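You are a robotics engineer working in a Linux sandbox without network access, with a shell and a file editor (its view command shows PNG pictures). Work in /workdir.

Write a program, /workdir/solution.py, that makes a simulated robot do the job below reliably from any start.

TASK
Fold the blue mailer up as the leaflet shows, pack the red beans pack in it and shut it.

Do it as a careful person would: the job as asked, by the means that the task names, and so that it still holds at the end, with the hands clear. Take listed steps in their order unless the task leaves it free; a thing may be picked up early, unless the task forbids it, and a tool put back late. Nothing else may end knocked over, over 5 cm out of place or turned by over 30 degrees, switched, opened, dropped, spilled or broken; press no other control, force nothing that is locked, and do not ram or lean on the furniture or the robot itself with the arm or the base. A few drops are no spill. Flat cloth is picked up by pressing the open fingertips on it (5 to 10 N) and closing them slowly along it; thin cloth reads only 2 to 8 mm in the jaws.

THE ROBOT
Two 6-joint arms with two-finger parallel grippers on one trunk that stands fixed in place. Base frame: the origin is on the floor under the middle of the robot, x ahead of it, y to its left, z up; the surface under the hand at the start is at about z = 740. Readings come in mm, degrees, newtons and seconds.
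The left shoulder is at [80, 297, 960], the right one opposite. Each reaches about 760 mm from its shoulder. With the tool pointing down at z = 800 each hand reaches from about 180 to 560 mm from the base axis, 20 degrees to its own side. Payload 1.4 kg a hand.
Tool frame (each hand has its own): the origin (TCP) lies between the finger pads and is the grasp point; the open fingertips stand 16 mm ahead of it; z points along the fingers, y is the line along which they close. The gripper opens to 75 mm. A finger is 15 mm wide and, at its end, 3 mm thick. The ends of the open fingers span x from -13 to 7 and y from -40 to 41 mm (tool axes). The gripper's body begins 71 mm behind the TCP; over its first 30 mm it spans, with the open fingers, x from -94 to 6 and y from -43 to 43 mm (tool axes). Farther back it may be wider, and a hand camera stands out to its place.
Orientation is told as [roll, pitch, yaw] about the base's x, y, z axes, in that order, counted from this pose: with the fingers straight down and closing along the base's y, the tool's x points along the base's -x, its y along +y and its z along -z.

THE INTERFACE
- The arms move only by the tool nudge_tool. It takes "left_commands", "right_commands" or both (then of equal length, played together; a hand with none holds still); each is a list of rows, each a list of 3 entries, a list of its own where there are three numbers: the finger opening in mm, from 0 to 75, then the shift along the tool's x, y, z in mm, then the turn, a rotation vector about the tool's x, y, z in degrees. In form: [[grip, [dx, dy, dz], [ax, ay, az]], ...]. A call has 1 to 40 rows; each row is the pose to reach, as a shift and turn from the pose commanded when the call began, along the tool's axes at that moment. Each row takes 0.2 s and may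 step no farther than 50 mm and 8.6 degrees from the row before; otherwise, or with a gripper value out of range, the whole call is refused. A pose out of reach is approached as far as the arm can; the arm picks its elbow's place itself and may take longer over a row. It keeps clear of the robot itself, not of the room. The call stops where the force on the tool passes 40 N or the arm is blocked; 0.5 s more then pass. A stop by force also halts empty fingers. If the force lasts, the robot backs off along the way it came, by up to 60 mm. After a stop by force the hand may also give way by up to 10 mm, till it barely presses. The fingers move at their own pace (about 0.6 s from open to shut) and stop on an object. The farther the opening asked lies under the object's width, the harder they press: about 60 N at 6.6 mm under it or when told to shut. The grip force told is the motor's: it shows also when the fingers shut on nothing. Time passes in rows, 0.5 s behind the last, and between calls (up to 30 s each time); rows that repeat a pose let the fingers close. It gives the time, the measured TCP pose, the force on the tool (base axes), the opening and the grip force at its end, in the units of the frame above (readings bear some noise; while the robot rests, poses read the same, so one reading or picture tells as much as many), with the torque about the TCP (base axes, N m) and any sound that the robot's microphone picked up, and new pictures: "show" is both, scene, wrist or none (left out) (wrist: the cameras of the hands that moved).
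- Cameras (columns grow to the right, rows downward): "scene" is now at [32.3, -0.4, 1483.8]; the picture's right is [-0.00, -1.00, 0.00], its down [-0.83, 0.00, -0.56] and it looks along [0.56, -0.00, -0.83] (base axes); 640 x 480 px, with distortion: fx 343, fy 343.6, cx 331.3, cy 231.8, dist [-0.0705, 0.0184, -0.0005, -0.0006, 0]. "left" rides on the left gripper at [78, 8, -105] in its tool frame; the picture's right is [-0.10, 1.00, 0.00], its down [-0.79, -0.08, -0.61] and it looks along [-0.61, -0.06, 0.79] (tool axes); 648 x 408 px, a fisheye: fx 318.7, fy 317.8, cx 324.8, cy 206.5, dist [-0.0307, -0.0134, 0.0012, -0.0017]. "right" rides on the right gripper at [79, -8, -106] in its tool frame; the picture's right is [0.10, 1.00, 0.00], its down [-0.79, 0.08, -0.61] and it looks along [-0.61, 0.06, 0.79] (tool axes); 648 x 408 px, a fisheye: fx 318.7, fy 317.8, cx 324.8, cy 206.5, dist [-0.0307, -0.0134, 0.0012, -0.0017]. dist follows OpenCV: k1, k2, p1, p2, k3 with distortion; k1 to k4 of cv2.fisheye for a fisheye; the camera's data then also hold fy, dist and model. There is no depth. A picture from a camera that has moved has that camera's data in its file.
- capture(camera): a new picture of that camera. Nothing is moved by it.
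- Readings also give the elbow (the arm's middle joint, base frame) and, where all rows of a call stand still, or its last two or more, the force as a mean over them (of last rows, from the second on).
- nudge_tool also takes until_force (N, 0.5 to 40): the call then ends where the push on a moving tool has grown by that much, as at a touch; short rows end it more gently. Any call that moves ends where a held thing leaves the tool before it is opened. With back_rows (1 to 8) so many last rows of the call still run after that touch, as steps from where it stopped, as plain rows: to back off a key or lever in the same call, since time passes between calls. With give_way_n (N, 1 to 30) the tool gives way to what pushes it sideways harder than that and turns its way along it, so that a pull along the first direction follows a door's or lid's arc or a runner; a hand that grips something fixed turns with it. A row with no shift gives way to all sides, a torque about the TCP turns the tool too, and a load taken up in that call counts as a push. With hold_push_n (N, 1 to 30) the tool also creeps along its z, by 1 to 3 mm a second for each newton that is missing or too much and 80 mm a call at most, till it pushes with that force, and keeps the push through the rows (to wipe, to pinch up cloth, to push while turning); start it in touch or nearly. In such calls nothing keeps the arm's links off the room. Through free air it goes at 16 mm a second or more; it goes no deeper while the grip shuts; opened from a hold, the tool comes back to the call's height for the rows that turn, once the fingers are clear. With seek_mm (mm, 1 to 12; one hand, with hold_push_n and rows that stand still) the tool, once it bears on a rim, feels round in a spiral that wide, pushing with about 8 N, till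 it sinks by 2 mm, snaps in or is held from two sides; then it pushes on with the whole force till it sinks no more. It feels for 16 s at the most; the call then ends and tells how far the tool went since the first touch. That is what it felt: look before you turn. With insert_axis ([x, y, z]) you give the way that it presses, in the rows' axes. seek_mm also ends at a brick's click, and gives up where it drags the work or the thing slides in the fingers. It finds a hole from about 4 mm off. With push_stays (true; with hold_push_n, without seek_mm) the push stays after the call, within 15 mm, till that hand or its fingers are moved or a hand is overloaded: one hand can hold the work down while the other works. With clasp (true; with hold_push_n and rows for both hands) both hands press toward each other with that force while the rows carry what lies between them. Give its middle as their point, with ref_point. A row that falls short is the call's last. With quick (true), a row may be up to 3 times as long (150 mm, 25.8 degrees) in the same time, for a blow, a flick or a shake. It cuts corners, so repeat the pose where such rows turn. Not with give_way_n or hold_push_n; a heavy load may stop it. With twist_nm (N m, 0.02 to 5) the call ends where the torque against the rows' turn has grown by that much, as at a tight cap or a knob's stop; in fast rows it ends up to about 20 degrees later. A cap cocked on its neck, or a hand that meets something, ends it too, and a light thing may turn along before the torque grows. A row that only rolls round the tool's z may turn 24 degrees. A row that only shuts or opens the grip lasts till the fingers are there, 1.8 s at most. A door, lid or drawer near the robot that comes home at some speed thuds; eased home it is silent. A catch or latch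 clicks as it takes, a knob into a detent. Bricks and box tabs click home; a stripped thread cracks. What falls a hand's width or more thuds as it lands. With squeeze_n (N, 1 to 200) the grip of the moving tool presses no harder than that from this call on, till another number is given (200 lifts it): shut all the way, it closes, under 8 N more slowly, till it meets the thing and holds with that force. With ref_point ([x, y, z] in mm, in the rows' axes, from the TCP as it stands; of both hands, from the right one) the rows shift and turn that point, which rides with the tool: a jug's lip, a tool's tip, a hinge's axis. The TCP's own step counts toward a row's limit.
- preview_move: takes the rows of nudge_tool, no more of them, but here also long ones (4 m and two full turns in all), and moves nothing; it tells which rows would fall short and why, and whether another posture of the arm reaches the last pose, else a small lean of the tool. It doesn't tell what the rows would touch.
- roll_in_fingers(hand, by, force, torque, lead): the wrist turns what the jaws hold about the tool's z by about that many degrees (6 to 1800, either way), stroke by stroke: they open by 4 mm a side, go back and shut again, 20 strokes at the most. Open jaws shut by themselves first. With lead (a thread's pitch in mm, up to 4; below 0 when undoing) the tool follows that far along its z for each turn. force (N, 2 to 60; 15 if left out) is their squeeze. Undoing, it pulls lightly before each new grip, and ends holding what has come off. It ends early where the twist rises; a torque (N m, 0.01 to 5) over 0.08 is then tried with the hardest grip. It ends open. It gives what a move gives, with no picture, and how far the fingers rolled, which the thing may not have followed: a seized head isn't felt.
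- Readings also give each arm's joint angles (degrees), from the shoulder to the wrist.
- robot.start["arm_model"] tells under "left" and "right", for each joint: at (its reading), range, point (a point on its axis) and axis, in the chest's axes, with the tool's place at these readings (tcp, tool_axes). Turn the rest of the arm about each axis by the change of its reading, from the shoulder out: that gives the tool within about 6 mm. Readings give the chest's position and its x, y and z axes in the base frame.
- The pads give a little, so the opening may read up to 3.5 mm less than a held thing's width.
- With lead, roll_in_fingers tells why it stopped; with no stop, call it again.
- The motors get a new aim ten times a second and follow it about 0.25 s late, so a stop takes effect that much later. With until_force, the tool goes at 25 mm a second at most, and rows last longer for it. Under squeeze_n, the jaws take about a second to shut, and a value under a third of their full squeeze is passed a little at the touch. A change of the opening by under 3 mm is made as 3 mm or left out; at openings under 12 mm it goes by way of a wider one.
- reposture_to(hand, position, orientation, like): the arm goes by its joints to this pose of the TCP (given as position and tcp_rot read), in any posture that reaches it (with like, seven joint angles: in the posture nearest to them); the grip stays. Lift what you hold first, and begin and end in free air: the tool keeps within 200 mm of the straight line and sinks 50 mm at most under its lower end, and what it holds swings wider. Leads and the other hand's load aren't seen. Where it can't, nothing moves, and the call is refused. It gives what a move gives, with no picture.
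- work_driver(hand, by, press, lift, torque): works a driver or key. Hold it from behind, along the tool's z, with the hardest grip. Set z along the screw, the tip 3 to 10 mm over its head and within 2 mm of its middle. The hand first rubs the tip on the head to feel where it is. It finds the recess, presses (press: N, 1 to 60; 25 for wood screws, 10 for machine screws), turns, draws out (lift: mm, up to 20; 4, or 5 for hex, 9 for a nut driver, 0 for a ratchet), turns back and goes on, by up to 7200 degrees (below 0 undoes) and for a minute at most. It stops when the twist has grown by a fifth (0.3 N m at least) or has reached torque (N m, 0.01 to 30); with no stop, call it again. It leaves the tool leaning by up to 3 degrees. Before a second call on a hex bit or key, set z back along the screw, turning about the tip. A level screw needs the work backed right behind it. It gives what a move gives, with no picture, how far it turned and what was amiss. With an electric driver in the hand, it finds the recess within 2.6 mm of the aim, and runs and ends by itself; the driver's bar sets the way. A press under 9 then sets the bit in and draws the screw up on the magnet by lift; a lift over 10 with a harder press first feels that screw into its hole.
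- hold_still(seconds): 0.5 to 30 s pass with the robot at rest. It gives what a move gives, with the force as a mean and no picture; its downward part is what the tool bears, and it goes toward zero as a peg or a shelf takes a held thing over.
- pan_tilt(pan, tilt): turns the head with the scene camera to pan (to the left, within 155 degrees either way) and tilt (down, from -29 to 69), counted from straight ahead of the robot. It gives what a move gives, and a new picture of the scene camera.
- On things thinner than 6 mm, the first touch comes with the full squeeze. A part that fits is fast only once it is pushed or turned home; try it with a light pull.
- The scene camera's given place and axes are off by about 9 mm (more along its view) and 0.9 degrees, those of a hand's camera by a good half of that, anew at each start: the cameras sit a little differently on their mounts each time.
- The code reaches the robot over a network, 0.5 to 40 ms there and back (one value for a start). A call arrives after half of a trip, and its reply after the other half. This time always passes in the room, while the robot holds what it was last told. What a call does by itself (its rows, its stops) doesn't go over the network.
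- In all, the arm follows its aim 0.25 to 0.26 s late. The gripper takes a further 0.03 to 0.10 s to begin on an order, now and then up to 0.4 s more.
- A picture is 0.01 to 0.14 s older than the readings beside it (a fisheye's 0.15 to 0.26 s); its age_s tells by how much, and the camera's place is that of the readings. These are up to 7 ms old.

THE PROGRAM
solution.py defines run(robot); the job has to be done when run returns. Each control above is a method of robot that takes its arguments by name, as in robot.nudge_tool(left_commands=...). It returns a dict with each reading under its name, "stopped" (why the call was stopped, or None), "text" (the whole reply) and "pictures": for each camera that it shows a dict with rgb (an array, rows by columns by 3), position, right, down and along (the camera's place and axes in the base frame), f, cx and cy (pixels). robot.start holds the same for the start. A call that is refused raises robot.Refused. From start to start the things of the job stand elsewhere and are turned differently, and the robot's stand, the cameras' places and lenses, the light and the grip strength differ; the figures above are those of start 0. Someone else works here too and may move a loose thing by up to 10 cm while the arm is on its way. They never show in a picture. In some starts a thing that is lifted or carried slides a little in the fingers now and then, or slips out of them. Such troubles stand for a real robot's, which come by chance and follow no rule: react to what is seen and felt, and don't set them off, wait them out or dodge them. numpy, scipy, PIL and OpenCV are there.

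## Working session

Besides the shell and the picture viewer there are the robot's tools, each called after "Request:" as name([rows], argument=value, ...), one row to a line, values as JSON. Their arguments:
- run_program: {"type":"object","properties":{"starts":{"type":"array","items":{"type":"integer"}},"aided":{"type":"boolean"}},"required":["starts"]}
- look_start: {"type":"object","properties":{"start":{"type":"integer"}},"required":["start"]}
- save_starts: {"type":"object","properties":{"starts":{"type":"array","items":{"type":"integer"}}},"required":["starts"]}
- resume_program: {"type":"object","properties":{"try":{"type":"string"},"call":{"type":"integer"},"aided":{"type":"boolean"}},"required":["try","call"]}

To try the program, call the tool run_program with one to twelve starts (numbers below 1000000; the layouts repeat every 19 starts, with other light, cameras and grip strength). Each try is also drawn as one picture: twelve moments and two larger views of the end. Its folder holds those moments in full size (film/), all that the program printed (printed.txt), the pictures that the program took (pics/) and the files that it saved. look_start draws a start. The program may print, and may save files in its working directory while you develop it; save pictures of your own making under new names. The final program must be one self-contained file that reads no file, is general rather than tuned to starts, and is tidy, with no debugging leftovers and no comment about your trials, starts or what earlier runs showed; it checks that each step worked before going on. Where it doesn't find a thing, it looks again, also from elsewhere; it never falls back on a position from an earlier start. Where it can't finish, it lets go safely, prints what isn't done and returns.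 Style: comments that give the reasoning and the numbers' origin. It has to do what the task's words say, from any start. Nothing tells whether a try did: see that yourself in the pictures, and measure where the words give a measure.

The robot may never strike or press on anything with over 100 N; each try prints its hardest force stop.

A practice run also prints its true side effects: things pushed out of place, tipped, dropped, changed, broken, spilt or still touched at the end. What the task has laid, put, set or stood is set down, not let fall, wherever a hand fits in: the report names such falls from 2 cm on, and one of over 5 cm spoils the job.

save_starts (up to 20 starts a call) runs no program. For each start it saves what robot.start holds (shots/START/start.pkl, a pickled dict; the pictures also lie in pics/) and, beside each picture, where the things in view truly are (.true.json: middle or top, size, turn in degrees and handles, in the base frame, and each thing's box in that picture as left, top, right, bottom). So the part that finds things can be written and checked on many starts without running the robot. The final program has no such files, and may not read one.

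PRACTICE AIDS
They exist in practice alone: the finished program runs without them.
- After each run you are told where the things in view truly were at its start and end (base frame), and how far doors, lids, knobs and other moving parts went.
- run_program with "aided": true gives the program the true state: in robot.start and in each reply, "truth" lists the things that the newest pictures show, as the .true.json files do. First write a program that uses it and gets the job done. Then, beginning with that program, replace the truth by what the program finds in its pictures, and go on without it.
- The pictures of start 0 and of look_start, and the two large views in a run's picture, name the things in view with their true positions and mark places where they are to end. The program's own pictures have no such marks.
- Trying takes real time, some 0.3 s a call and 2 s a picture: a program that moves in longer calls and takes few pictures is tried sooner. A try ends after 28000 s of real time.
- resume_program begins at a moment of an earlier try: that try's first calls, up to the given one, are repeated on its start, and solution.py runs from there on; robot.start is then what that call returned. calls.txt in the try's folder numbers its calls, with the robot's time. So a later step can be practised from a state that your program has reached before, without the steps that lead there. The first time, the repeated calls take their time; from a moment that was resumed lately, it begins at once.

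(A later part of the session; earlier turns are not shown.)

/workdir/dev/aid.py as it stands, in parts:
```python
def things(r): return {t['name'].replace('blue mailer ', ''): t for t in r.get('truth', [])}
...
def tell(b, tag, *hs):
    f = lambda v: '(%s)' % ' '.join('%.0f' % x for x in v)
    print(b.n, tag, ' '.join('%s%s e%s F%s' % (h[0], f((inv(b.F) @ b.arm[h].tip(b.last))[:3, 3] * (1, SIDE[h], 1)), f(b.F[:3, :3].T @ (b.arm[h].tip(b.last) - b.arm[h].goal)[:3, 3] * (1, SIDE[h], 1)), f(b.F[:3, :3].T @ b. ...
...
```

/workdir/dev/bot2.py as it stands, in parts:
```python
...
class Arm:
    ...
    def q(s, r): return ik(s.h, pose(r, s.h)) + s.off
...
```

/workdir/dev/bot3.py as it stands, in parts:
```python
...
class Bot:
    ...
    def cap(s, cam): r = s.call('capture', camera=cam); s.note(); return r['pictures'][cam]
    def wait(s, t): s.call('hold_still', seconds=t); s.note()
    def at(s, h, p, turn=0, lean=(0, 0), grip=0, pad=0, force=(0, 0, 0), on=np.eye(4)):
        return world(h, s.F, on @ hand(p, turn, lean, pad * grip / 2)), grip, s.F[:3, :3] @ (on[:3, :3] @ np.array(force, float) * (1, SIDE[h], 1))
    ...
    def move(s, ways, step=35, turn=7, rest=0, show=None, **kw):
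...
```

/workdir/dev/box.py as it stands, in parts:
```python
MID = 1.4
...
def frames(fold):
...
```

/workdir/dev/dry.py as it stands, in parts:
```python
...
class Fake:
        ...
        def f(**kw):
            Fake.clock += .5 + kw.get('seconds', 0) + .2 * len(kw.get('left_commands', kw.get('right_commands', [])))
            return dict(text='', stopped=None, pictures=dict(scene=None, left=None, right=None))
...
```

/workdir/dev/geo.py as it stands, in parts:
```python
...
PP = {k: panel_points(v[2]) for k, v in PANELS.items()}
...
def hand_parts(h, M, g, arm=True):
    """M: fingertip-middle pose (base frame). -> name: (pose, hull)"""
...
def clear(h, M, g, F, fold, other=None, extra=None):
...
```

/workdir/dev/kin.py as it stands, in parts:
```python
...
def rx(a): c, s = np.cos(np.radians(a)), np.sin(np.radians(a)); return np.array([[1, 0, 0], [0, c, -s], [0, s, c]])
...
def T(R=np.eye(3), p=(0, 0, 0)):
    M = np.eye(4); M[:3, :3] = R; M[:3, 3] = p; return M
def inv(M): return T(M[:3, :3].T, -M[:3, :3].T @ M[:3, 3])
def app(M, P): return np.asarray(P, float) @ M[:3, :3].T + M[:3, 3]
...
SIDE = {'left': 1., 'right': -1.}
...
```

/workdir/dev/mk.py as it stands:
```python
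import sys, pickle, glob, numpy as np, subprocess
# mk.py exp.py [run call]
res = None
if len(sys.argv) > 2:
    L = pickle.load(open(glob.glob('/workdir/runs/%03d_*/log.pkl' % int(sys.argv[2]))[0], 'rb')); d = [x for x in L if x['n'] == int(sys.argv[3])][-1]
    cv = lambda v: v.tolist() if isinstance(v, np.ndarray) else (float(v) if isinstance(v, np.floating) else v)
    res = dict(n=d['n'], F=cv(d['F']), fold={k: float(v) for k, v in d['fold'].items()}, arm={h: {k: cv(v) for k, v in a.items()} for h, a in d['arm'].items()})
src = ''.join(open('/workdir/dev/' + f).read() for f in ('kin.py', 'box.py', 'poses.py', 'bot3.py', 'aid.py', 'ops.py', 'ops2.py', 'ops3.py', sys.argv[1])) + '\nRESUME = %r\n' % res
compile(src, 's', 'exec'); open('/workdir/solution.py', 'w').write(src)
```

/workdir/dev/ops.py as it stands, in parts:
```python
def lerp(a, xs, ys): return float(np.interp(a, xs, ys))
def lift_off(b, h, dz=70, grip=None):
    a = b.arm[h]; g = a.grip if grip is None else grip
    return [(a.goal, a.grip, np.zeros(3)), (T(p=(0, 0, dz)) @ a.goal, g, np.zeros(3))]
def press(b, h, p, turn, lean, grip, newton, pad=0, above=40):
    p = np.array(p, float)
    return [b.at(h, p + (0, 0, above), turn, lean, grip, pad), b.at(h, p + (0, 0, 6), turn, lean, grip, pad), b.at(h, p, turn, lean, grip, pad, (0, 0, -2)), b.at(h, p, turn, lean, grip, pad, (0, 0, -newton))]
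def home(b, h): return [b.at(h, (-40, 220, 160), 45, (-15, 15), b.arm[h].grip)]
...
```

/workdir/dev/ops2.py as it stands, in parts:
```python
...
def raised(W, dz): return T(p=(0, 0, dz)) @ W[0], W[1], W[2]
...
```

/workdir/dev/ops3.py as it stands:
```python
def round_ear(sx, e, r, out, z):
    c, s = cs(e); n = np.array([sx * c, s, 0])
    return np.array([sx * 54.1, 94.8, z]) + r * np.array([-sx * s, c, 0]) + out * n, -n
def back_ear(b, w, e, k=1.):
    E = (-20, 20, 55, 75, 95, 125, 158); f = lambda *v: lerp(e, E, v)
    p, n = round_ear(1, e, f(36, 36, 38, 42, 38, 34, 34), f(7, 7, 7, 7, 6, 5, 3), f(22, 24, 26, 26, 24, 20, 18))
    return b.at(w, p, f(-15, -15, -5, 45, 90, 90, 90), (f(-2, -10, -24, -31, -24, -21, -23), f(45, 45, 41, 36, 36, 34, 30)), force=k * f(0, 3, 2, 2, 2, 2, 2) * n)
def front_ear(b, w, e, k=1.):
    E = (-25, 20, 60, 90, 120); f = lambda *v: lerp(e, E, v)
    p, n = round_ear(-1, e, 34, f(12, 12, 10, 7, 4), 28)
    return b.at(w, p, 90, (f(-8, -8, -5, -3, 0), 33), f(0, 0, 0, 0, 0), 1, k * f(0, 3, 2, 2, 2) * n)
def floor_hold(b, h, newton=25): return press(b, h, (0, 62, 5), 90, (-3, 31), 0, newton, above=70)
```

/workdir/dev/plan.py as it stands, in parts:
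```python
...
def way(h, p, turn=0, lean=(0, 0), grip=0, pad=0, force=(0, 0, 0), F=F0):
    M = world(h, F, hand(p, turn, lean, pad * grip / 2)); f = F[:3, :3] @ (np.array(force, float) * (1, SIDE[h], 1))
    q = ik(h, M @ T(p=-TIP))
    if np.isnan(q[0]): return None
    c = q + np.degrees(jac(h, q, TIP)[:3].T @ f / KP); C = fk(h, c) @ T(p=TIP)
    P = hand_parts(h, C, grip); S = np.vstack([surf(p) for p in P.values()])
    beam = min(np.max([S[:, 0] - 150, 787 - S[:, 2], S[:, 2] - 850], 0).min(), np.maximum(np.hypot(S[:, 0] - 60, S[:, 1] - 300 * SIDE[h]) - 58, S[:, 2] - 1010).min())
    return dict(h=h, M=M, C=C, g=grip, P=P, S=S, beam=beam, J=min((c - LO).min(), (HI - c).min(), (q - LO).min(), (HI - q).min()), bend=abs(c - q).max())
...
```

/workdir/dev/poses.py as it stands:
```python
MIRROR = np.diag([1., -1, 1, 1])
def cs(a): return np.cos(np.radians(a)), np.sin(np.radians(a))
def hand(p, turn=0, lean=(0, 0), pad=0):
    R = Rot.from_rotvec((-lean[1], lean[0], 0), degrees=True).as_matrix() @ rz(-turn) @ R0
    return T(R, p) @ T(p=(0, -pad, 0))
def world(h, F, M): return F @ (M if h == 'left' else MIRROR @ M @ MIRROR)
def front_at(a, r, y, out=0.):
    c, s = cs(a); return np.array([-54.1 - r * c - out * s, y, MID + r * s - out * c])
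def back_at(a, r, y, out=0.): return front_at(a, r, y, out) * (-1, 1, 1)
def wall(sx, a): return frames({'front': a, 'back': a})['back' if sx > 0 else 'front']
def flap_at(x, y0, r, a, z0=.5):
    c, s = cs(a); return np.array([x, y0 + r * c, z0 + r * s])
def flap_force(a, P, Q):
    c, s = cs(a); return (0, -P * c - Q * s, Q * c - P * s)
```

View /workdir/dev/v.png

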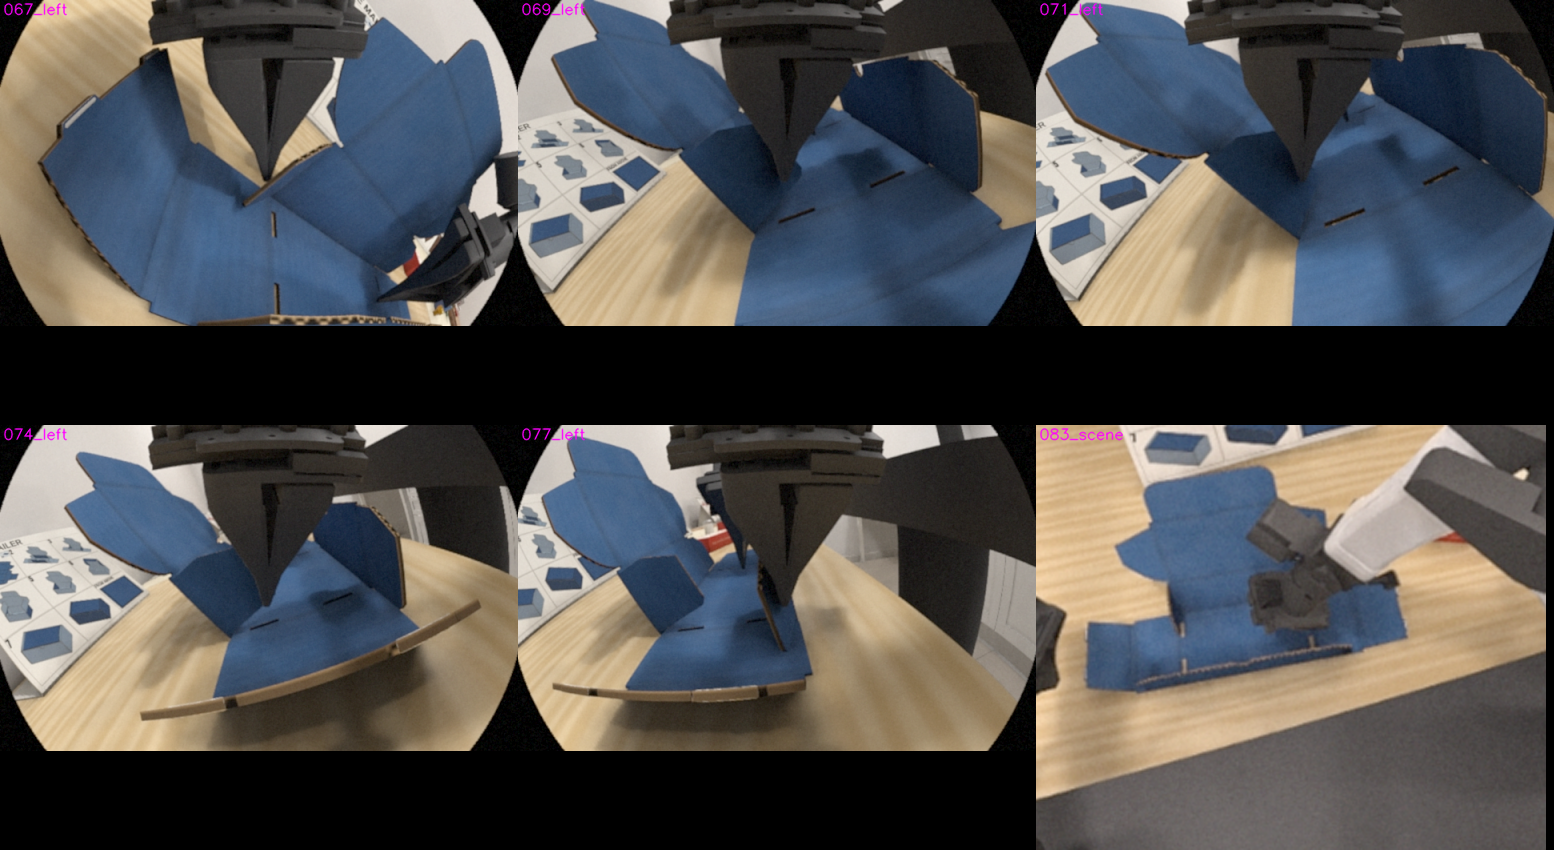

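```bash
cd /workdir/dev && python3 - <<'E'
s = open('ops3.py').read()
a = s.index('def front_ear'); z = s.index('def floor_hold')
s = s[:a] + '''def front_ear(b, w, e, k=1.):
    E = (-20, 0, 15, 35, 60, 90); f = lambda *v: lerp(e, E, v)
    p, n = round_ear(-1, e, f(38, 38, 38, 37, 34, 28), f(2, 2, 3, 4, 6, 6), f(13, 13, 13, 13, 15, 18))
    return b.at(w, p, 90, (f(-9, -9, -9, -8, -5, -3), f(20, 20, 24, 30, 36, 36)), 28, -1, k * f(0, 0, 2.5, 1.5, 1, 1) * n)
''' + s[z:]
open('ops3.py', 'w').write(s)
E
cat > e15.py <<'E'
def work(b):
    w, h = 'left', 'right'; b.fold = dict(front=85, back=68, innerL=35, topL=5, bearL=94)
    b.tag = 'to front'
    b.move({w: [b.at(w, (-15, 150, 70), 90, (-10, 30), 10), raised(front_ear(b, w, -20), 58), front_ear(b, w, -20)]}, show='wrist'); tell(b, 'before', w)
    name = 'fearL'
    for A in ((0, 8, 15, 25, 35), (48, 60, 75, 90)):
        b.fold[name] = A[-1]; b.tag = name + str(A[-1])
        b.move({w: [front_ear(b, w, e) for e in A]}, show='wrist'); tell(b, name, w, h)
    jaw = lambda x, y, g, z=24: b.at(w, (x, y, z), 90, (-2, 33), g, 1)
    b.tag = 'straddle'; b.fold[name] = 90
    b.move({w: [jaw(-20, 102, 50)]}, rest=1, show='wrist'); tell(b, 'opened', w); b.fold[name] = 125
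    b.move({w: [jaw(-21, 90, 48), jaw(-25, 72, 44), jaw(-30, 60, 40)]}, show='wrist'); tell(b, 'straddle', w); b.fold[name] = 170; b.tag = 'squeeze'
    b.move({w: [jaw(-42, 58, 22), jaw(-49, 58, 11)]}, rest=5, show='wrist'); print(b.last[w + '_opening']); tell(b, 'squeezed', w)
    b.tag = 'out'; b.fold[name] = 125
    b.move({w: [jaw(-30, 60, 40), jaw(-22, 90, 48), jaw(-20, 112, 50)]}, show='wrist'); tell(b, 'free', w); b.fold[name] = 92
    b.tag = 'away'
    b.move({w: [jaw(-20, 140, 50, 90)] + home(b, w)}, show='both'); tell(b, 'end', w, h)
E
python3 mk.py e15.py 40 53 && python3 dry.py
```

```text
75.0
real 0
sim time 12
to front l n6 J20: 
fearL35 l n5 J22: fing/fearL -6@4, tip/fearL -4@0, fing/front 4@0, tip/outerL 5@4
fearL90 l n4 J28: fing/fearL -6@3, tip/fearL -4@3
straddle l n4 J27: fing/fearL -6@3, tip/fearL -4@0
squeeze l n2 J27: tip/fearL -1@1, fing/front 0@1, tip/front 0@1, fing/fearL 0@1, base/front 1@1, base/fearL 1@1
out l n3 J27: fing/fearL -6@0, tip/fearL -4@0
away l n10 J29: 
```

Request:
resume_program(try="040_start18", call=53, aided=true)

```text
start 18: the program ran to its end; ended at 141 s after 8 calls; force stops 0; side effects: kit box is still touched; picture: runs/041_start18/film.png
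truly, at the start (base frame, mm): blue mailer middle [321.0, 96.0, 741.0], turned -74.0 degrees; red beans pack middle [412.0, -306.0, 758.0], turned -111.0 degrees; blue mailer inside top [325.0, 97.0, 743.0], turned -74.0 degrees; carrying knob middle [332.0, -491.0, 755.0], turned -90.0 degrees; blue mailer left outer wall middle [287.0, 221.0, 741.0], turned to -0.0 degrees (shut 90.0, open 0.0); toothpick cup middle [352.0, -571.0, 774.0], turned -90.0 degrees; blue mailer front wall middle [239.0, 73.0, 741.0], turned to 0.0 degrees (shut 90.0, open 0.0); blue mailer left front ear middle [209.0, 188.0, 741.0], turned to -0.0 degrees (shut 90.0, open 0.0); blue mailer back wall middle [404.0, 119.0, 741.0], turned to -0.0 degrees (shut 90.0, open 0.0); blue mailer left back ear middle [371.0, 233.0, 741.0], turned to 0.0 degrees (shut 90.0, open 0.0); blue mailer left wall top middle [277.0, 255.0, 741.0], turned to 0.0 degrees (shut 90.0, open 0.0); cayenne shaker middle [422.0, -501.0, 774.0], turned -90.0 degrees; blue mailer left inner wall middle [268.0, 288.0, 741.0], turned to 0.0 degrees (shut 90.0, open 0.0); blue mailer right outer wall middle [356.0, -29.0, 741.0], turned to -0.0 degrees (shut 90.0, open 0.0); blue mailer lid middle [485.0, 141.0, 741.0], turned to -0.0 degrees (shut 90.0, open 0.0); blue mailer left lid wing middle [455.0, 247.0, 741.0], turned to 0.0 degrees (shut 90.0, open 0.0)
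truly, at the end (base frame, mm): blue mailer middle [324.0, 64.0, 741.0], turned -91.0 degrees; red beans pack middle [412.0, -306.0, 758.0], turned -111.0 degrees; blue mailer inside top [328.0, 64.0, 743.0], turned -91.0 degrees; blue mailer right outer wall middle [321.0, -66.0, 742.0], turned to 0.0 degrees (shut 90.0, open 0.0); blue mailer right front ear middle [264.0, -53.0, 771.0], turned to -1.3 degrees (shut 90.0, open 0.0); blue mailer right back ear middle [387.0, -56.0, 769.0], turned to -0.9 degrees (shut 90.0, open 0.0); blue mailer right wall top middle [320.0, -101.0, 742.0], turned to 0.1 degrees (shut 90.0, open 0.0); blue mailer front wall middle [267.0, 65.0, 773.0], turned to 84.8 degrees (shut 90.0, open 0.0); blue mailer back wall middle [390.0, 63.0, 771.0], turned to 67.9 degrees (shut 90.0, open 0.0); blue mailer right inner wall middle [320.0, -135.0, 742.0], turned to -0.0 degrees (shut 90.0, open 0.0); blue mailer right lid wing middle [418.0, -48.0, 849.0], turned to 1.4 degrees (shut 90.0, open 0.0); blue mailer lid middle [420.0, 62.0, 849.0], turned to 0.8 degrees (shut 90.0, open 0.0); blue mailer left inner wall middle [328.0, 256.0, 762.0], turned to 35.2 degrees (shut 90.0, open 0.0); blue mailer left back ear middle [369.0, 157.0, 778.0], turned to 93.9 degrees (shut 90.0, open 0.0); blue mailer left front ear middle [278.0, 182.0, 772.0], turned to 20.9 degrees (shut 90.0, open 0.0); blue mailer left wall top middle [327.0, 229.0, 742.0], turned to 5.1 degrees (shut 90.0, open 0.0)
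truly, parts that move: blue mailer left outer wall turns from 90 (shut) to 0 (open) degrees: -0 at the start, -0 to 0.1 on the way, 0 at the end; blue mailer front wall turns from 90 (shut) to 0 (open) degrees: 0 at the start, 0 to 93.3 on the way, 84.8 at the end; blue mailer left front ear turns from 90 (shut) to 0 (open) degrees: -0 at the start, -1.5 to 48.4 on the way, 20.9 at the end; blue mailer back wall turns from 90 (shut) to 0 (open) degrees: -0 at the start, -0 to 84 on the way, 67.9 at the end; blue mailer left back ear turns from 90 (shut) to 0 (open) degrees: 0 at the start, -0.9 to 162.4 on the way, 93.9 at the end; blue mailer left wall top turns from 90 (shut) to 0 (open) degrees: 0 at the start, 0 to 5.2 on the way, 5.1 at the end; blue mailer left inner wall turns from 90 (shut) to 0 (open) degrees: 0 at the start, 0 to 35.2 on the way, 35.2 at the end; blue mailer right outer wall turns from 90 (shut) to 0 (open) degrees: -0 at the start, -0 to -0 on the way, 0 at the end
54 before l(-59 131 15) e(-4 1 0) F(-0 0 2) | M(324 64 741)-1 t0 bw=68 fw=84 lbe=94 lfe=-2 liw=35 lwt=5 rfe=-1 rlw=1 
55 fearL l(-25 128 13) e(-3 0 -2) F(-6 1 1) r(-11 72 -2) e(-11 10 -7) F(-3 3 29) | fw=90 lfe=32 
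56 fearL l(-27 118 10) e(-14 17 -9) F(-2 8 2) r(-11 72 -2) e(-11 10 -7) F(-1 1 30) | fw=93 lfe=48 
57 opened l(-46 104 23) e(-1 2 0) F(2 1 -2) | fw=85 lfe=21 
58 straddle l(-50 60 22) e(0 1 -1) F(-3 3 2) | 
10.6
59 squeezed l(-55 59 24) e(-0 1 0) F(0 0 -2) | 
60 free l(-43 113 23) e(2 1 0) F(0 -1 -1) | 
61 end l(-40 220 160) e(0 -0 0) F(0 -0 -2) r(-11 72 -2) e(-11 10 -7) F(-1 2 28) | 
real 33
```

```bash
cd /workdir/dev
cat > touch.py <<'E'
from plan import *
def contact(a, name, fold, F=F0):
    """nearest approach of the hand to a panel: distance, part, point in flat-blank coords"""
    P = app(F @ frames(fold)[name], PP[name]); out = []
    for k, (M, (E, _, _)) in a['P'].items():
        X = app(inv(M), P); d = (X @ E[:, :3].T + E[:, 3]).max(1) - MID; i = d.argmin(); out.append((d[i], k, PP[name][i, :2]))
    return min(out, key=lambda v: v[0])
def goal(a): a = dict(a); a['P'] = hand_parts(a['h'], a['M'], a['g']); return a
def ear_solve(sx, e, r, z, turn, lean, grip=0, pad=0, wall_a=87):
    nm = ('fear' if sx < 0 else 'bear') + 'L'; c, s = cs(e); n = np.array([sx * c, s, 0]); f = dict(front=wall_a, back=wall_a); f[nm] = e; out = 30.
    for _ in range(8):
        p = np.array([sx * 54.1, 94.8, z]) + r * np.array([-sx * s, c, 0]) + out * n
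        a = goal(way('left', p, turn, lean, grip, pad)); d, k, q = contact(a, nm, f); out -= .9 * d
    return p, out, k, q[1] - 94.8, abs(q[0]) - 52.7, a, f
E
cat > t.py <<'E'
from touch import *
for e, r, z, t, l in ((0, 41, 14, 90, (-18, 18)), (15, 42, 16, 90, (-18, 26)), (30, 42, 22, 90, (-15, 33)), (45, 42, 28, 90, (-12, 38)), (60, 42, 32, 90, (-8, 40)), (75, 40, 35, 90, (-5, 40)), (90, 38, 35, 90, (-3, 40)), (120, 34, 28, 90, (0, 36)), (140, 32, 22, 90, (3, 36)), (160, 30, 15, 90, (5, 36))):
    p, out, k, rc, zc, a, f = ear_solve(-1, e, r, z, t, l); f['bearL'] = 0; f['innerL'] = 35; f['topL'] = 5
    c = sorted((round(v), k) for k, v in clear('left', a['M'], 0, F0, f).items() if k[1] != 'fearL')[:2]
    print(e, p, 'out %.0f' % out, k, 'r %.0f z %.0f J %.0f' % (rc, zc, a['J']), c)
E
python3 t.py
```

```text
0 [-58.2 135.8  14. ] out 4 tip+ r 44 z 14 J 13 [(7, ('fing+', 'front')), (8, ('tip+', 'outerL'))]
15 [-50.3 137.3  16. ] out 7 fing+ r 22 z 60 J 11 [(7, ('tip+', 'outerL')), (7, ('tip-', 'outerL'))]
30 [-41.1 135.8  22. ] out 9 tip+ r 33 z 55 J 15 [(10, ('tip+', 'outerL')), (10, ('tip-', 'outerL'))]
45 [-30.9 131.   28. ] out 9 tip+ r 39 z 52 J 20 [(14, ('tip+', 'outerL')), (14, ('tip-', 'outerL'))]
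60 [-22.2 123.6  32. ] out 9 tip+ r 43 z 50 J 26 [(17, ('tip+', 'outerL')), (17, ('tip-', 'outerL'))]
75 [-17.6 112.9  35. ] out 8 tip+ r 43 z 50 J 31 [(19, ('tip+', 'outerL')), (20, ('tip-', 'outerL'))]
90 [-16.1 102.4  35. ] out 8 tip- r 35 z 54 J 34 [(20, ('tip+', 'outerL')), (20, ('tip-', 'outerL'))]
120 [-19.2  87.3  28. ] out 11 tip- r 35 z 54 J 37 [(16, ('tip+', 'floor')), (16, ('tip-', 'floor'))]
140 [-26.3  76.3  22. ] out 9 tip- r 37 z 53 J 39 [(12, ('tip+', 'floor')), (12, ('tip-', 'floor'))]
160 [-37.3  69.   15. ] out 7 tip- r 39 z 52 J 38 [(4, ('base-', 'front')), (6, ('fing-', 'front'))]
```

```bash
cd /workdir/dev && python3 - <<'E'
s = open('ops3.py').read()
a = s.index('def front_ear'); z = s.index('def floor_hold')
s = s[:a] + '''def front_ear(b, w, e, k=1.):
    E = (-20, 0, 15, 30, 45, 60, 90, 120, 140, 162); f = lambda *v: lerp(e, E, v)
    p, n = round_ear(-1, e, f(41, 41, 42, 42, 41, 39, 35, 33, 32, 30), f(4, 4, 6, 9, 9, 9, 8, 10, 9, 7), f(14, 14, 16, 23, 29, 34, 38, 28, 21, 14))
    return b.at(w, p, 90, (f(-18, -18, -18, -15, -12, -8, -3, 0, 3, 5), f(16, 16, 22, 31, 37, 40, 40, 36, 36, 36)), force=k * f(0, 0, 2.2, 1.5, 1, 1, .8, .8, .8, .8) * n)
''' + s[z:]
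open('ops3.py', 'w').write(s)
E
cat > e15.py <<'E'
def work(b):
    w, h = 'left', 'right'; b.fold = dict(front=85, back=68, innerL=35, topL=5, bearL=94)
    b.tag = 'to front'
    b.move({w: [b.at(w, (-15, 150, 70), 90, (-10, 28)), raised(front_ear(b, w, -20), 54), front_ear(b, w, -20)]}, show='wrist'); tell(b, 'before', w)
    name = 'fearL'
    for A in ((0, 8, 15), (22, 30, 45), (60, 75, 90), (105, 120, 140), (152, 162)):
        b.fold[name] = A[-1]; b.tag = name + str(A[-1])
        b.move({w: [front_ear(b, w, e) for e in A]}, show='wrist'); tell(b, name, w)
    b.wait(2); b.cap(w); tell(b, 'held', w); b.tag = 'out'
    b.move({w: [front_ear(b, w, e, k) for e, k in ((140, .6), (120, .3), (100, 0), (80, 0))]}, show='wrist'); tell(b, 'free', w); b.fold[name] = 92
    b.tag = 'away'
    b.move({w: [b.at(w, (-20, 140, 90), 90, (-5, 30))] + home(b, w)}, show='both'); tell(b, 'end', w, h)
E
python3 mk.py e15.py 40 53 && python3 dry.py
```

```text
real 0
sim time 14
to front l n7 J10: 
fearL15 l n3 J11: fing/fearL -4@2, tip/fearL -2@2, fing/front 4@0
fearL45 l n3 J12: tip/fearL -1@2, fing/fearL 4@0
fearL90 l n3 J25: tip/fearL 0@2
fearL140 l n3 J33: tip/fearL 0@2, fing/fearL 1@2
fearL162 l n2 J36: tip/fearL 2@1, fing/fearL 2@1
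out l n4 J30: 
away l n9 J33: 
```

Request:
resume_program(try="040_start18", call=53, aided=true)

```text
start 18: the program ran to its end; ended at 141 s after 10 calls; force stops 0; side effects: kit box is still touched; picture: runs/042_start18/film.png
truly, at the start (base frame, mm): blue mailer middle [321.0, 96.0, 741.0], turned -74.0 degrees; red beans pack middle [412.0, -306.0, 758.0], turned -111.0 degrees; blue mailer inside top [325.0, 97.0, 743.0], turned -74.0 degrees; carrying knob middle [332.0, -491.0, 755.0], turned -90.0 degrees; blue mailer left outer wall middle [287.0, 221.0, 741.0], turned to -0.0 degrees (shut 90.0, open 0.0); toothpick cup middle [352.0, -571.0, 774.0], turned -90.0 degrees; blue mailer front wall middle [239.0, 73.0, 741.0], turned to 0.0 degrees (shut 90.0, open 0.0); blue mailer left front ear middle [209.0, 188.0, 741.0], turned to -0.0 degrees (shut 90.0, open 0.0); blue mailer back wall middle [404.0, 119.0, 741.0], turned to -0.0 degrees (shut 90.0, open 0.0); blue mailer left back ear middle [371.0, 233.0, 741.0], turned to 0.0 degrees (shut 90.0, open 0.0); blue mailer left wall top middle [277.0, 255.0, 741.0], turned to 0.0 degrees (shut 90.0, open 0.0); cayenne shaker middle [422.0, -501.0, 774.0], turned -90.0 degrees; blue mailer left inner wall middle [268.0, 288.0, 741.0], turned to 0.0 degrees (shut 90.0, open 0.0); blue mailer right outer wall middle [356.0, -29.0, 741.0], turned to -0.0 degrees (shut 90.0, open 0.0); blue mailer lid middle [485.0, 141.0, 741.0], turned to -0.0 degrees (shut 90.0, open 0.0); blue mailer left lid wing middle [455.0, 247.0, 741.0], turned to 0.0 degrees (shut 90.0, open 0.0)
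truly, at the end (base frame, mm): blue mailer middle [324.0, 64.0, 741.0], turned -91.0 degrees; red beans pack middle [412.0, -306.0, 758.0], turned -111.0 degrees; blue mailer inside top [328.0, 64.0, 743.0], turned -91.0 degrees; blue mailer right outer wall middle [321.0, -66.0, 742.0], turned to 0.0 degrees (shut 90.0, open 0.0); blue mailer right front ear middle [261.0, -53.0, 771.0], turned to -1.3 degrees (shut 90.0, open 0.0); blue mailer right back ear middle [387.0, -56.0, 769.0], turned to -0.9 degrees (shut 90.0, open 0.0); blue mailer right wall top middle [320.0, -101.0, 742.0], turned to 0.1 degrees (shut 90.0, open 0.0); blue mailer front wall middle [264.0, 66.0, 772.0], turned to 79.0 degrees (shut 90.0, open 0.0); blue mailer back wall middle [390.0, 63.0, 771.0], turned to 67.9 degrees (shut 90.0, open 0.0); blue mailer right inner wall middle [319.0, -135.0, 742.0], turned to -0.0 degrees (shut 90.0, open 0.0); blue mailer right lid wing middle [418.0, -48.0, 849.0], turned to 1.4 degrees (shut 90.0, open 0.0); blue mailer lid middle [421.0, 62.0, 849.0], turned to 0.8 degrees (shut 90.0, open 0.0); blue mailer left inner wall middle [328.0, 256.0, 762.0], turned to 35.2 degrees (shut 90.0, open 0.0); blue mailer left back ear middle [369.0, 156.0, 778.0], turned to 93.9 degrees (shut 90.0, open 0.0); blue mailer left front ear middle [290.0, 161.0, 776.0], turned to 87.0 degrees (shut 90.0, open 0.0); blue mailer left wall top middle [328.0, 229.0, 742.0], turned to 5.1 degrees (shut 90.0, open 0.0)
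truly, parts that move: blue mailer left outer wall turns from 90 (shut) to 0 (open) degrees: -0 at the start, -0 to -0 on the way, 0 at the end; blue mailer front wall turns from 90 (shut) to 0 (open) degrees: 0 at the start, 0 to 90.7 on the way, 79 at the end; blue mailer left front ear turns from 90 (shut) to 0 (open) degrees: -0 at the start, -1.5 to 156.2 on the way, 87 at the end; blue mailer back wall turns from 90 (shut) to 0 (open) degrees: -0 at the start, -0 to 67.9 on the way, 67.9 at the end; blue mailer left back ear turns from 90 (shut) to 0 (open) degrees: 0 at the start, 0 to 94.1 on the way, 93.9 at the end; blue mailer left wall top turns from 90 (shut) to 0 (open) degrees: 0 at the start, 0 to 5.1 on the way, 5.1 at the end; blue mailer left inner wall turns from 90 (shut) to 0 (open) degrees: 0 at the start, 0 to 35.2 on the way, 35.2 at the end; blue mailer right outer wall turns from 90 (shut) to 0 (open) degrees: -0 at the start, -0 to -0 on the way, 0 at the end
54 before l(-74 134 13) e(-2 2 -1) F(0 1 2) | M(324 64 741)-1 t0 bw=68 fw=84 lbe=94 lfe=-2 liw=35 lwt=5 rfe=-1 rlw=1 
55 fearL l(-48 134 17) e(1 -3 1) F(-2 -1 -0) | fw=88 lfe=14 
56 fearL l(-45 131 23) e(-13 1 -6) F(-4 -0 0) | fw=91 lfe=22 
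57 fearL l(-26 107 34) e(-7 4 -4) F(-3 2 -1) | lfe=80 
58 fearL l(-28 76 21) e(-1 0 0) F(-2 1 2) | fw=88 lfe=137 
59 fearL l(-40 69 13) e(-1 1 -1) F(2 1 2) | fw=82 lfe=156 
61 held l(-40 69 13) e(-2 1 -1) F(1 1 2) | 
62 free l(-20 109 36) e(-1 -0 -0) F(3 -1 -2) | fw=79 lfe=87 llw=1 
63 end l(-40 221 160) e(0 1 0) F(2 -1 -2) r(-11 72 -2) e(-11 10 -7) F(-1 2 29) | 
real 34
```

```bash
cd /workdir/dev && cat >> ops3.py <<'E'
def on_inner(b, w, a, i, g=0, r=38, force=(0, 0, 0), x=-10, lx=-20):
    on = frames({'outerL': a, 'topL': 5, 'innerL': i - 5})['innerL'] @ T(rx(-90), (x, 168.1 + r, MID))
    return b.at(w, (0, 0, 0), 0, (lx, 0), g, on=on)[0], g, b.F[:3, :3] @ (np.array(force, float) * (1, SIDE[w], 1))
def span(b, w, I, O, force=(0, 0, 0), x=-6, lx=-20, g=None):
    """jaws with the inner pad's tip at I and the outer one at O, both (y, z)"""
    I, O = np.array(I, float), np.array(O, float); d = O - I; m = (I + O) / 2; t = np.degrees(np.arctan2(-d[1], d[0]))
    M = b.at(w, (0, 0, 0), 0, (lx, 0), on=T(rx(-t), (x, *m)))[0]
    return M, np.linalg.norm(d) if g is None else g, b.F[:3, :3] @ (np.array(force, float) * (1, SIDE[w], 1))
E
cat > e16.py <<'E'
def work(b):
    w, h = 'left', 'right'; b.fold = dict(front=85, back=85, innerL=35, topL=5, bearL=94, fearL=87); b.tag = 'hold'
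    y0, r, g, x = 166, 62.5, 40, -10
    def push(a):
        lo = lerp(a, (50, 90), (15, 0)); c, s = cs(lo)
        return b.at(w, flap_at(x, y0 + 1.4 * a / 90, r, a, 1.4) - lerp(a, (25, 90), (15, 24)) * np.array([0, s, c]), 0, (lerp(a, (25, 90), (-5, -20)), lo), lerp(a, (60, 90), (g, 24)), 1, flap_force(a, lerp(a, (35, 50, 90), (0, 1.5, 0)), lerp(a, (35, 50), (0, 1))))
    b.move({h: lift_off(b, h, 12) + press(b, h, (0, 30, 5), 90, (-3, 31), 0, 25, above=12), w: [b.at(w, (x, 233, 90), 0, (-5, 15), g, 1)]})
    b.tag = 'upright'; b.fold['innerL'] = 85
    b.move({w: [b.at(w, (x, 230, 25), 0, (-5, 15), g, 1)] + [push(a) for a in (36, 44, 52, 60, 70, 80, 90)]}, show='wrist'); tell(b, 'upright', w, h)
    b.move({w: [on_inner(b, w, 0, 90)]}, rest=4, squeeze_n=30); print('grip', b.last[w + '_opening'], b.last[w + '_finger_force']); b.tag = 'root'; b.fold.update(outerL=45, innerL=55)
    b.move({w: [on_inner(b, w, a, 90 - .65 * a, force=(0, -f * cs(a)[1], f * cs(a)[0])) for a, f in ((5, 1.5), (10, 2.5), (18, 3.5), (26, 3), (35, 2), (45, 1.5))]}, rest=2, show='wrist'); tell(b, 'root', w, h)
    b.move({w: [on_inner(b, w, 32, 60), on_inner(b, w, 22, 55)]}); b.move({w: [on_inner(b, w, 22, 55, 36)]}, rest=2); b.fold.update(outerL=20, innerL=42); b.tag = 'open'
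    b.move({w: [on_inner(b, w, 22, 55, 36, 85)]}, show='wrist'); tell(b, 'open', w)
    S = lambda I, f=(0, 0, 0): span(b, w, I, np.add(I, (50, -22)), f)
    b.move({w: [S((215, 110)), S((212, 55))]}); tell(b, 'behind', w)
    for tag, fold, W in (('a', (50, 45), [S((185, 72), (0, -.5, 0)), S((150, 95), (0, -1, 0))]), ('b', (92, 45), [S((108, 106), (0, -1, 0)), S((70, 102), (0, -1, -.5))]),
                         ('c', (92, 90), [S((54, 87), (0, -1, -1)), span(b, w, (52, 70), (101, 52), (0, -1, -1.5))]),
                         ('d', (90, 135), [span(b, w, (54, 54), (101, 42), (0, -1, -1.5)), span(b, w, (63, 39), (101, 32), (0, -1, -1))]),
                         ('e', (90, 160), [span(b, w, (76, 28), (101, 26), (0, -1, 0))])):
        b.tag = tag; b.fold.update(outerL=fold[0], innerL=fold[1] - 5)
        b.move({w: W}, step=20, show='wrist'); tell(b, tag, w)
    b.tag = 'f'; b.fold.update(outerL=90, innerL=90, topL=90)
    for sq in (15, 40):
        b.move({w: [span(b, w, (90, 24), (99.6, 24), g=0)]}, rest=6, squeeze_n=sq, show='wrist'); print('grip', b.last[w + '_opening'], b.last[w + '_finger_force']); tell(b, 'squeezed', w)
    for f in (10, 25):
        b.move({w: [span(b, w, (90, 22), (99.6, 22), (0, 0, -f), g=0)]}, rest=3, show='wrist'); print('grip', b.last[w + '_opening']); tell(b, 'down', w)
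    b.move({w: [span(b, w, (90, 24), (99.6, 24), g=0)]}); b.move({w: [span(b, w, (90, 24), (99.6, 24), g=40)]}, rest=3, show='both'); tell(b, 'opened', w)
E
python3 mk.py e16.py 42 63 && python3 dry.py
```

```text
grip 75.0 0.1
grip 75.0 0.1
grip 75.0 0.1
grip 75.0
grip 75.0
real 0
sim time 31
hold r n17 J53: 
hold l n17 J41: 
upright l n10 J31: tip/innerL -3@3, fing/innerL -2@8, base/wingL -1@6, plate/wingL 3@6
root l n12 J31: fing/innerL -4@4, tip/innerL -2@5, base/innerL 1@2, plate/innerL 4@0, base/wingL 5@0
open l n6 J34: tip/innerL 5@0
a l n5 J33: 
b l n5 J33: tip/innerL 1@4
c l n3 J33: tip/innerL -2@2, tip/fearL 1@2, base/wingL 2@2, tip/outerL 2@2, base/lid 3@2, base/tuck 4@2
d l n2 J34: tip/innerL -0@1, base/wingL 0@1, tip/outerL 1@1, base/lid 1@1, tip/fearL 2@0, plate/wingL 4@1, fing/outerL 5@1
e l n1 J37: base/wingL -0@0, base/lid 0@0, tip/outerL 1@0, tip/fearL 2@0, tip/innerL 3@0, fing/outerL 3@0, fing/fearL 4@0
f l n17 J38: cam/beam -11@8, fing/innerL -5@0, fing/topL -5@0, fing/outerL -5@0, tip/outerL -5@2, tip/innerL -5@14, tip/bearL -4@9
```

```bash
cd /workdir/dev && sed -i 's/x=-6, lx=-20, g=None/x=-10, lx=-14, g=None/' ops3.py && sed -i 's/for f in (10, 25)/for f in (10, 20)/; s/back=85/back=68/' e16.py && python3 mk.py e16.py 42 63 && python3 dry.py | tail -4
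```

```text
c l n3 J38: tip/innerL -2@2, tip/fearL 1@2, tip/outerL 2@2
d l n2 J40: tip/innerL -0@1, tip/outerL 1@1, tip/fearL 2@0, fing/outerL 5@1
e l n1 J42: tip/outerL 1@0, tip/fearL 2@0, tip/innerL 3@0, fing/outerL 3@0, fing/fearL 4@0, fing/topL 4@0, tip/topL 4@0
f l n14 J43: fing/innerL -5@0, fing/topL -5@0, fing/outerL -5@0, tip/outerL -5@2, tip/innerL -5@10, tip/fearL -4@0, fing/fearL -4@4
```

Request:
resume_program(try="042_start18", call=63, aided=true)

```text
start 18: the program ran to its end; ended at 169 s after 17 calls; force stops 0; side effects: kit box is still touched; kit box left roll is still touched; picture: runs/043_start18/film.png
truly, at the start (base frame, mm): blue mailer middle [321.0, 96.0, 741.0], turned -74.0 degrees; red beans pack middle [412.0, -306.0, 758.0], turned -111.0 degrees; blue mailer inside top [325.0, 97.0, 743.0], turned -74.0 degrees; carrying knob middle [332.0, -491.0, 755.0], turned -90.0 degrees; blue mailer left outer wall middle [287.0, 221.0, 741.0], turned to -0.0 degrees (shut 90.0, open 0.0); toothpick cup middle [352.0, -571.0, 774.0], turned -90.0 degrees; blue mailer front wall middle [239.0, 73.0, 741.0], turned to 0.0 degrees (shut 90.0, open 0.0); blue mailer left front ear middle [209.0, 188.0, 741.0], turned to -0.0 degrees (shut 90.0, open 0.0); blue mailer back wall middle [404.0, 119.0, 741.0], turned to -0.0 degrees (shut 90.0, open 0.0); blue mailer left back ear middle [371.0, 233.0, 741.0], turned to 0.0 degrees (shut 90.0, open 0.0); blue mailer left wall top middle [277.0, 255.0, 741.0], turned to 0.0 degrees (shut 90.0, open 0.0); cayenne shaker middle [422.0, -501.0, 774.0], turned -90.0 degrees; blue mailer left inner wall middle [268.0, 288.0, 741.0], turned to 0.0 degrees (shut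 90.0, open 0.0); blue mailer right outer wall middle [356.0, -29.0, 741.0], turned to -0.0 degrees (shut 90.0, open 0.0); blue mailer lid middle [485.0, 141.0, 741.0], turned to -0.0 degrees (shut 90.0, open 0.0); blue mailer left lid wing middle [455.0, 247.0, 741.0], turned to 0.0 degrees (shut 90.0, open 0.0)
truly, at the end (base frame, mm): blue mailer middle [324.0, 64.0, 741.0], turned -91.0 degrees; red beans pack middle [412.0, -306.0, 758.0], turned -111.0 degrees; blue mailer inside top [328.0, 64.0, 743.0], turned -91.0 degrees; blue mailer left wall top middle [325.0, 112.0, 784.0], turned to 25.4 degrees (shut 90.0, open 0.0); blue mailer left inner wall middle [325.0, 81.0, 771.0], turned to 43.0 degrees (shut 90.0, open 0.0); blue mailer left outer wall middle [326.0, 139.0, 763.0], turned to 138.2 degrees (shut 90.0, open 0.0); blue mailer left front ear middle [246.0, 142.0, 763.0], turned to 143.5 degrees (shut 90.0, open 0.0); blue mailer right outer wall middle [321.0, -66.0, 742.0], turned to 0.0 degrees (shut 90.0, open 0.0); blue mailer front wall middle [240.0, 66.0, 749.0], turned to 13.9 degrees (shut 90.0, open 0.0); blue mailer back wall middle [409.0, 62.0, 748.0], turned to 12.4 degrees (shut 90.0, open 0.0); blue mailer left back ear middle [406.0, 138.0, 762.0], turned to 142.8 degrees (shut 90.0, open 0.0); blue mailer right front ear middle [238.0, -52.0, 748.0], turned to -1.2 degrees (shut 90.0, open 0.0); blue mailer right back ear middle [405.0, -56.0, 748.0], turned to -0.9 degrees (shut 90.0, open 0.0); blue mailer right wall top middle [320.0, -100.0, 742.0], turned to 0.1 degrees (shut 90.0, open 0.0); blue mailer right inner wall middle [319.0, -135.0, 742.0], turned to -0.0 degrees (shut 90.0, open 0.0); blue mailer lid middle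 [491.0, 60.0, 766.0], turned to 0.1 degrees (shut 90.0, open 0.0)
truly, parts that move: blue mailer left outer wall turns from 90 (shut) to 0 (open) degrees: -0 at the start, -0 to 138.2 on the way, 138.2 at the end; blue mailer front wall turns from 90 (shut) to 0 (open) degrees: 0 at the start, 0 to 90.7 on the way, 13.9 at the end; blue mailer left front ear turns from 90 (shut) to 0 (open) degrees: -0 at the start, -1.5 to 160.1 on the way, 143.5 at the end; blue mailer back wall turns from 90 (shut) to 0 (open) degrees: -0 at the start, -0 to 67.9 on the way, 12.4 at the end; blue mailer left back ear turns from 90 (shut) to 0 (open) degrees: 0 at the start, 0 to 159.4 on the way, 142.8 at the end; blue mailer left wall top turns from 90 (shut) to 0 (open) degrees: 0 at the start, 0 to 25.5 on the way, 25.4 at the end; blue mailer left inner wall turns from 90 (shut) to 0 (open) degrees: 0 at the start, 0 to 79.5 on the way, 43 at the end; blue mailer right outer wall turns from 90 (shut) to 0 (open) degrees: -0 at the start, -0 to -0 on the way, 0 at the end
65 upright l(-8 159 41) e(2 3 1) F(2 2 0) r(-11 42 -3) e(-11 12 -8) F(-2 1 27) | M(324 64 741)-1 t0 bw=68 fw=79 lbe=94 lfe=87 liw=69 llw=1 low=7 lwt=14 rfe=-1 
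grip 2.5 30.4
67 root l(-8 134 87) e(2 -3 -1) F(-2 4 -2) r(-11 42 -3) e(-11 12 -8) F(-2 2 28) | liw=42 low=54 lwt=8 
70 open l(-10 183 111) e(0 1 -0) F(-0 -1 -3) | liw=37 low=23 lwt=5 
71 behind l(-11 237 43) e(-1 0 -1) F(1 1 2) | rlw=1 
72 a l(-11 175 82) e(-1 -0 -2) F(2 3 -1) | liw=46 low=42 lwt=8 
73 b l(-10 95 89) e(-0 -0 -2) F(-1 1 0) | liw=55 low=80 lwt=10 
74 c l(-10 71 72) e(0 -5 11) F(-4 4 12) | fw=78 lbe=106 lfe=130 liw=58 low=96 
75 d l(-9 61 64) e(1 -21 28) F(-6 3 22) | bw=59 fw=60 lbe=153 lfe=155 liw=52 low=112 lwt=9 
76 e l(-9 56 56) e(1 -33 29) F(-6 1 21) | bw=44 fw=44 lbe=159 lfe=160 liw=48 low=124 lwt=8 
grip 8.6 14.4
77 squeezed l(-8 58 49) e(2 -37 25) F(-6 -3 18) | bw=27 fw=28 lbe=145 lfe=146 liw=74 low=131 lwt=16 
grip 7.2 37.1
78 squeezed l(-8 58 48) e(2 -37 24) F(-5 -3 17) | bw=23 fw=24 lbe=142 lfe=143 liw=80 low=132 lwt=17 
TROUBLE f: stopped in row 5 (left hand): the held thing left the tool; the commanded pose is now the measured one
80 end l(-8 50 46) e(0 0 0) F(-1 1 5) r(-4 35 6) e(-4 5 1) F(-1 1 8) | bw=12 fw=14 liw=43 low=138 lwt=25 
real 65
```

```bash
cd /workdir/dev
cat >> ops3.py <<'E'
def roller(b, w, i, k=1., x=-8):
    t = 30; u = np.array([0, cs(t - 18)[1], cs(t - 18)[0]]); z0 = 1.4 + i / 60; c, s = cs(i)
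    p = flap_at(x, 167, 61.5, i, z0) - 15 * u + (0, 3, 0) if i < 78 else flap_at(x, 167, lerp(i, (80, 130), (47, 44)), i, z0) + 3.5 * np.array([0, s, -c])
    return b.at(w, p, 0, (lerp(i, (25, 90), (-5, -14)), t), force=k * np.array(flap_force(i, lerp(i, (20, 35, 80), (0, 1.5, 0)), lerp(i, (20, 45, 165, 178), (0, 1.5, 1.5, 6)))))
def nose(b, w, a, k=1., x=-10):
    t = lerp(a, (0, 90), (14, 24)); g = 72; u = np.array([0, cs(t)[1], cs(t)[0]])
    if a < 90 - t: p = flap_at(x, 98.2, 70.5, a, .5) - lerp(a, (8, 60), (0, 13)) * u
    else: p = flap_at(x, 98.2, 54, a, 1.4) + 1.4 * np.array([0, cs(a)[1], -cs(a)[0]])
    return b.at(w, p, lerp(a, (15, 40), (0, 0)), (lerp(a, (15, 70), (0, -14)), t), g, 1, k * np.array(flap_force(a, lerp(a, (0, 25, 70), (6, 6, 0)), lerp(a, (0, 18, 40, 90), (0, 3.3, 2, 1.3)))))
E
cat > e17.py <<'E'
def work(b):
    w, h = 'left', 'right'; b.fold = dict(front=79, back=68, innerL=35, topL=5, bearL=94, fearL=87); b.tag = 'hold'
    b.move({h: lift_off(b, h, 12) + press(b, h, (0, 30, 5), 90, (-3, 31), 0, 25, above=12), w: [b.at(w, (-8, 240, 90), 0, (-5, 30))]})
    b.move({w: [b.at(w, (-8, 232, 24), 0, (-5, 30))]})
    for A in ((36, 46, 56, 66, 76, 90), (105, 120, 135, 150), (165, 178)):
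        b.tag = 'roll%d' % A[-1]; b.fold['innerL'] = A[-1] - 5
        b.move({w: [roller(b, w, i) for i in A]}, show='wrist'); tell(b, 'roll', w)
    b.wait(3); b.tag = 'unroll'; b.fold['innerL'] = 90
    b.move({w: [roller(b, w, i, k) for i, k in ((165, .8), (145, .5), (125, .2), (105, 0), (90, 0))] + [b.at(w, (-10, 190, 80), 0, (-5, 20))]}, show='wrist'); tell(b, 'free', w)
    b.tag = 'nose'; b.fold.update(innerL=91, topL=12); at = lambda y, z, f=(0, 0, 0): b.at(w, (-10, y, z), 0, (0, 14), 72, 1, f)
    b.move({w: [at(205, 80), at(190, 45), at(180, 20)]}); b.move({w: [at(178, 7), at(176, .5, (0, 0, -1)), at(169, .5, (0, -1, -3)), at(169, .5, (0, -6, -4)), at(169, .5, (0, -6, -1))]}, step=8, show='wrist'); tell(b, 'nose', w)
    for A in ((2, 5, 10, 15, 20, 28), (36, 45, 55, 65), (77, 88)):
        b.tag = 'root%d' % A[-1]; b.fold['outerL'] = A[-1]
        b.move({w: [nose(b, w, a) for a in A]}, step=10, show='wrist'); tell(b, 'root', w, h)
    for tag, i, W in (('c', 105, [span(b, w, (52, 76), (100, 54), (0, -1, 0)), span(b, w, (56, 62), (100, 46), (0, -.5, -.5))]),
                      ('d', 135, [span(b, w, (60, 50), (100, 39), (0, 0, -1)), span(b, w, (66, 38), (100, 32), (0, 0, -1))]),
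                      ('e', 160, [span(b, w, (77, 28), (100, 26), (0, -1, 0))])):
        b.tag = tag; b.fold.update(outerL=90, innerL=i - 12)
        b.move({w: W}, step=20, rest=1, show='wrist'); tell(b, tag, w)
        if things(b.last).get('left outer wall', {}).get('now', 0) > 104: return
    b.tag = 'f'; b.fold.update(outerL=90, innerL=90, topL=90)
    for sq in (15, 40):
        b.move({w: [span(b, w, (90, 24), (99.6, 24), g=0)]}, rest=6, squeeze_n=sq, show='wrist'); print('grip', b.last[w + '_opening'], b.last[w + '_finger_force']); tell(b, 'squeezed', w)
    for f in (10, 20):
        b.move({w: [span(b, w, (90, 22), (99.6, 22), (0, 0, -f), g=0)]}, rest=3, show='wrist'); print('grip', b.last[w + '_opening']); tell(b, 'down', w)
    b.move({w: [span(b, w, (90, 24), (99.6, 24), g=0)]}); b.move({w: [span(b, w, (90, 24), (99.6, 24), g=40)]}, rest=3, show='both'); tell(b, 'opened', w)
E
python3 mk.py e17.py 42 63 && python3 dry.py | grep -v ^grip
```

```text
real 0
sim time 36
hold r n18 J53: 
hold l n20 J40: 
roll90 l n6 J37: tip/innerL -1@5
roll150 l n4 J34: tip/innerL 1@3
roll178 l n3 J33: tip/innerL 1@2, tip/outerL 3@2
unroll l n8 J33: base/innerL -11@0, fing/innerL -5@3, tip/innerL -3@4
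nose l n12 J45: fing/fearL -2@8, tip/fearL -2@8, base/wingL -1@7, tip/innerL 0@8, tip/topL 0@8, plate/wingL 1@8, fing/bearL 2@8
root28 l n6 J47: tip/fearL -4@3, fing/fearL -2@0, base/wingL -0@0, tip/innerL 0@5, tip/topL 0@5, plate/wingL 2@0, fing/bearL 2@0
root65 l n7 J39: tip/innerL -4@0, tip/outerL -1@6, tip/topL -1@6, fing/innerL 5@0
root88 l n4 J38: tip/outerL -0@3, tip/fearL 2@3, tip/topL 3@3, tip/other 18@3, fing/other 18@3
c l n2 J37: tip/outerL -0@0, tip/innerL 0@1, tip/fearL 0@0, tip/topL 5@0
d l n2 J39: tip/innerL -2@1, tip/outerL -0@0, tip/fearL 1@0, fing/outerL 3@1, fing/fearL 5@1
e l n1 J42: tip/outerL 0@0, tip/fearL 1@0, fing/outerL 2@0, tip/innerL 2@0, fing/fearL 3@0, fing/topL 4@0, tip/topL 4@0
f l n14 J43: fing/innerL -5@0, fing/topL -5@0, fing/outerL -5@0, tip/outerL -5@2, tip/innerL -5@10, fing/fearL -4@0, tip/fearL -4@0
```

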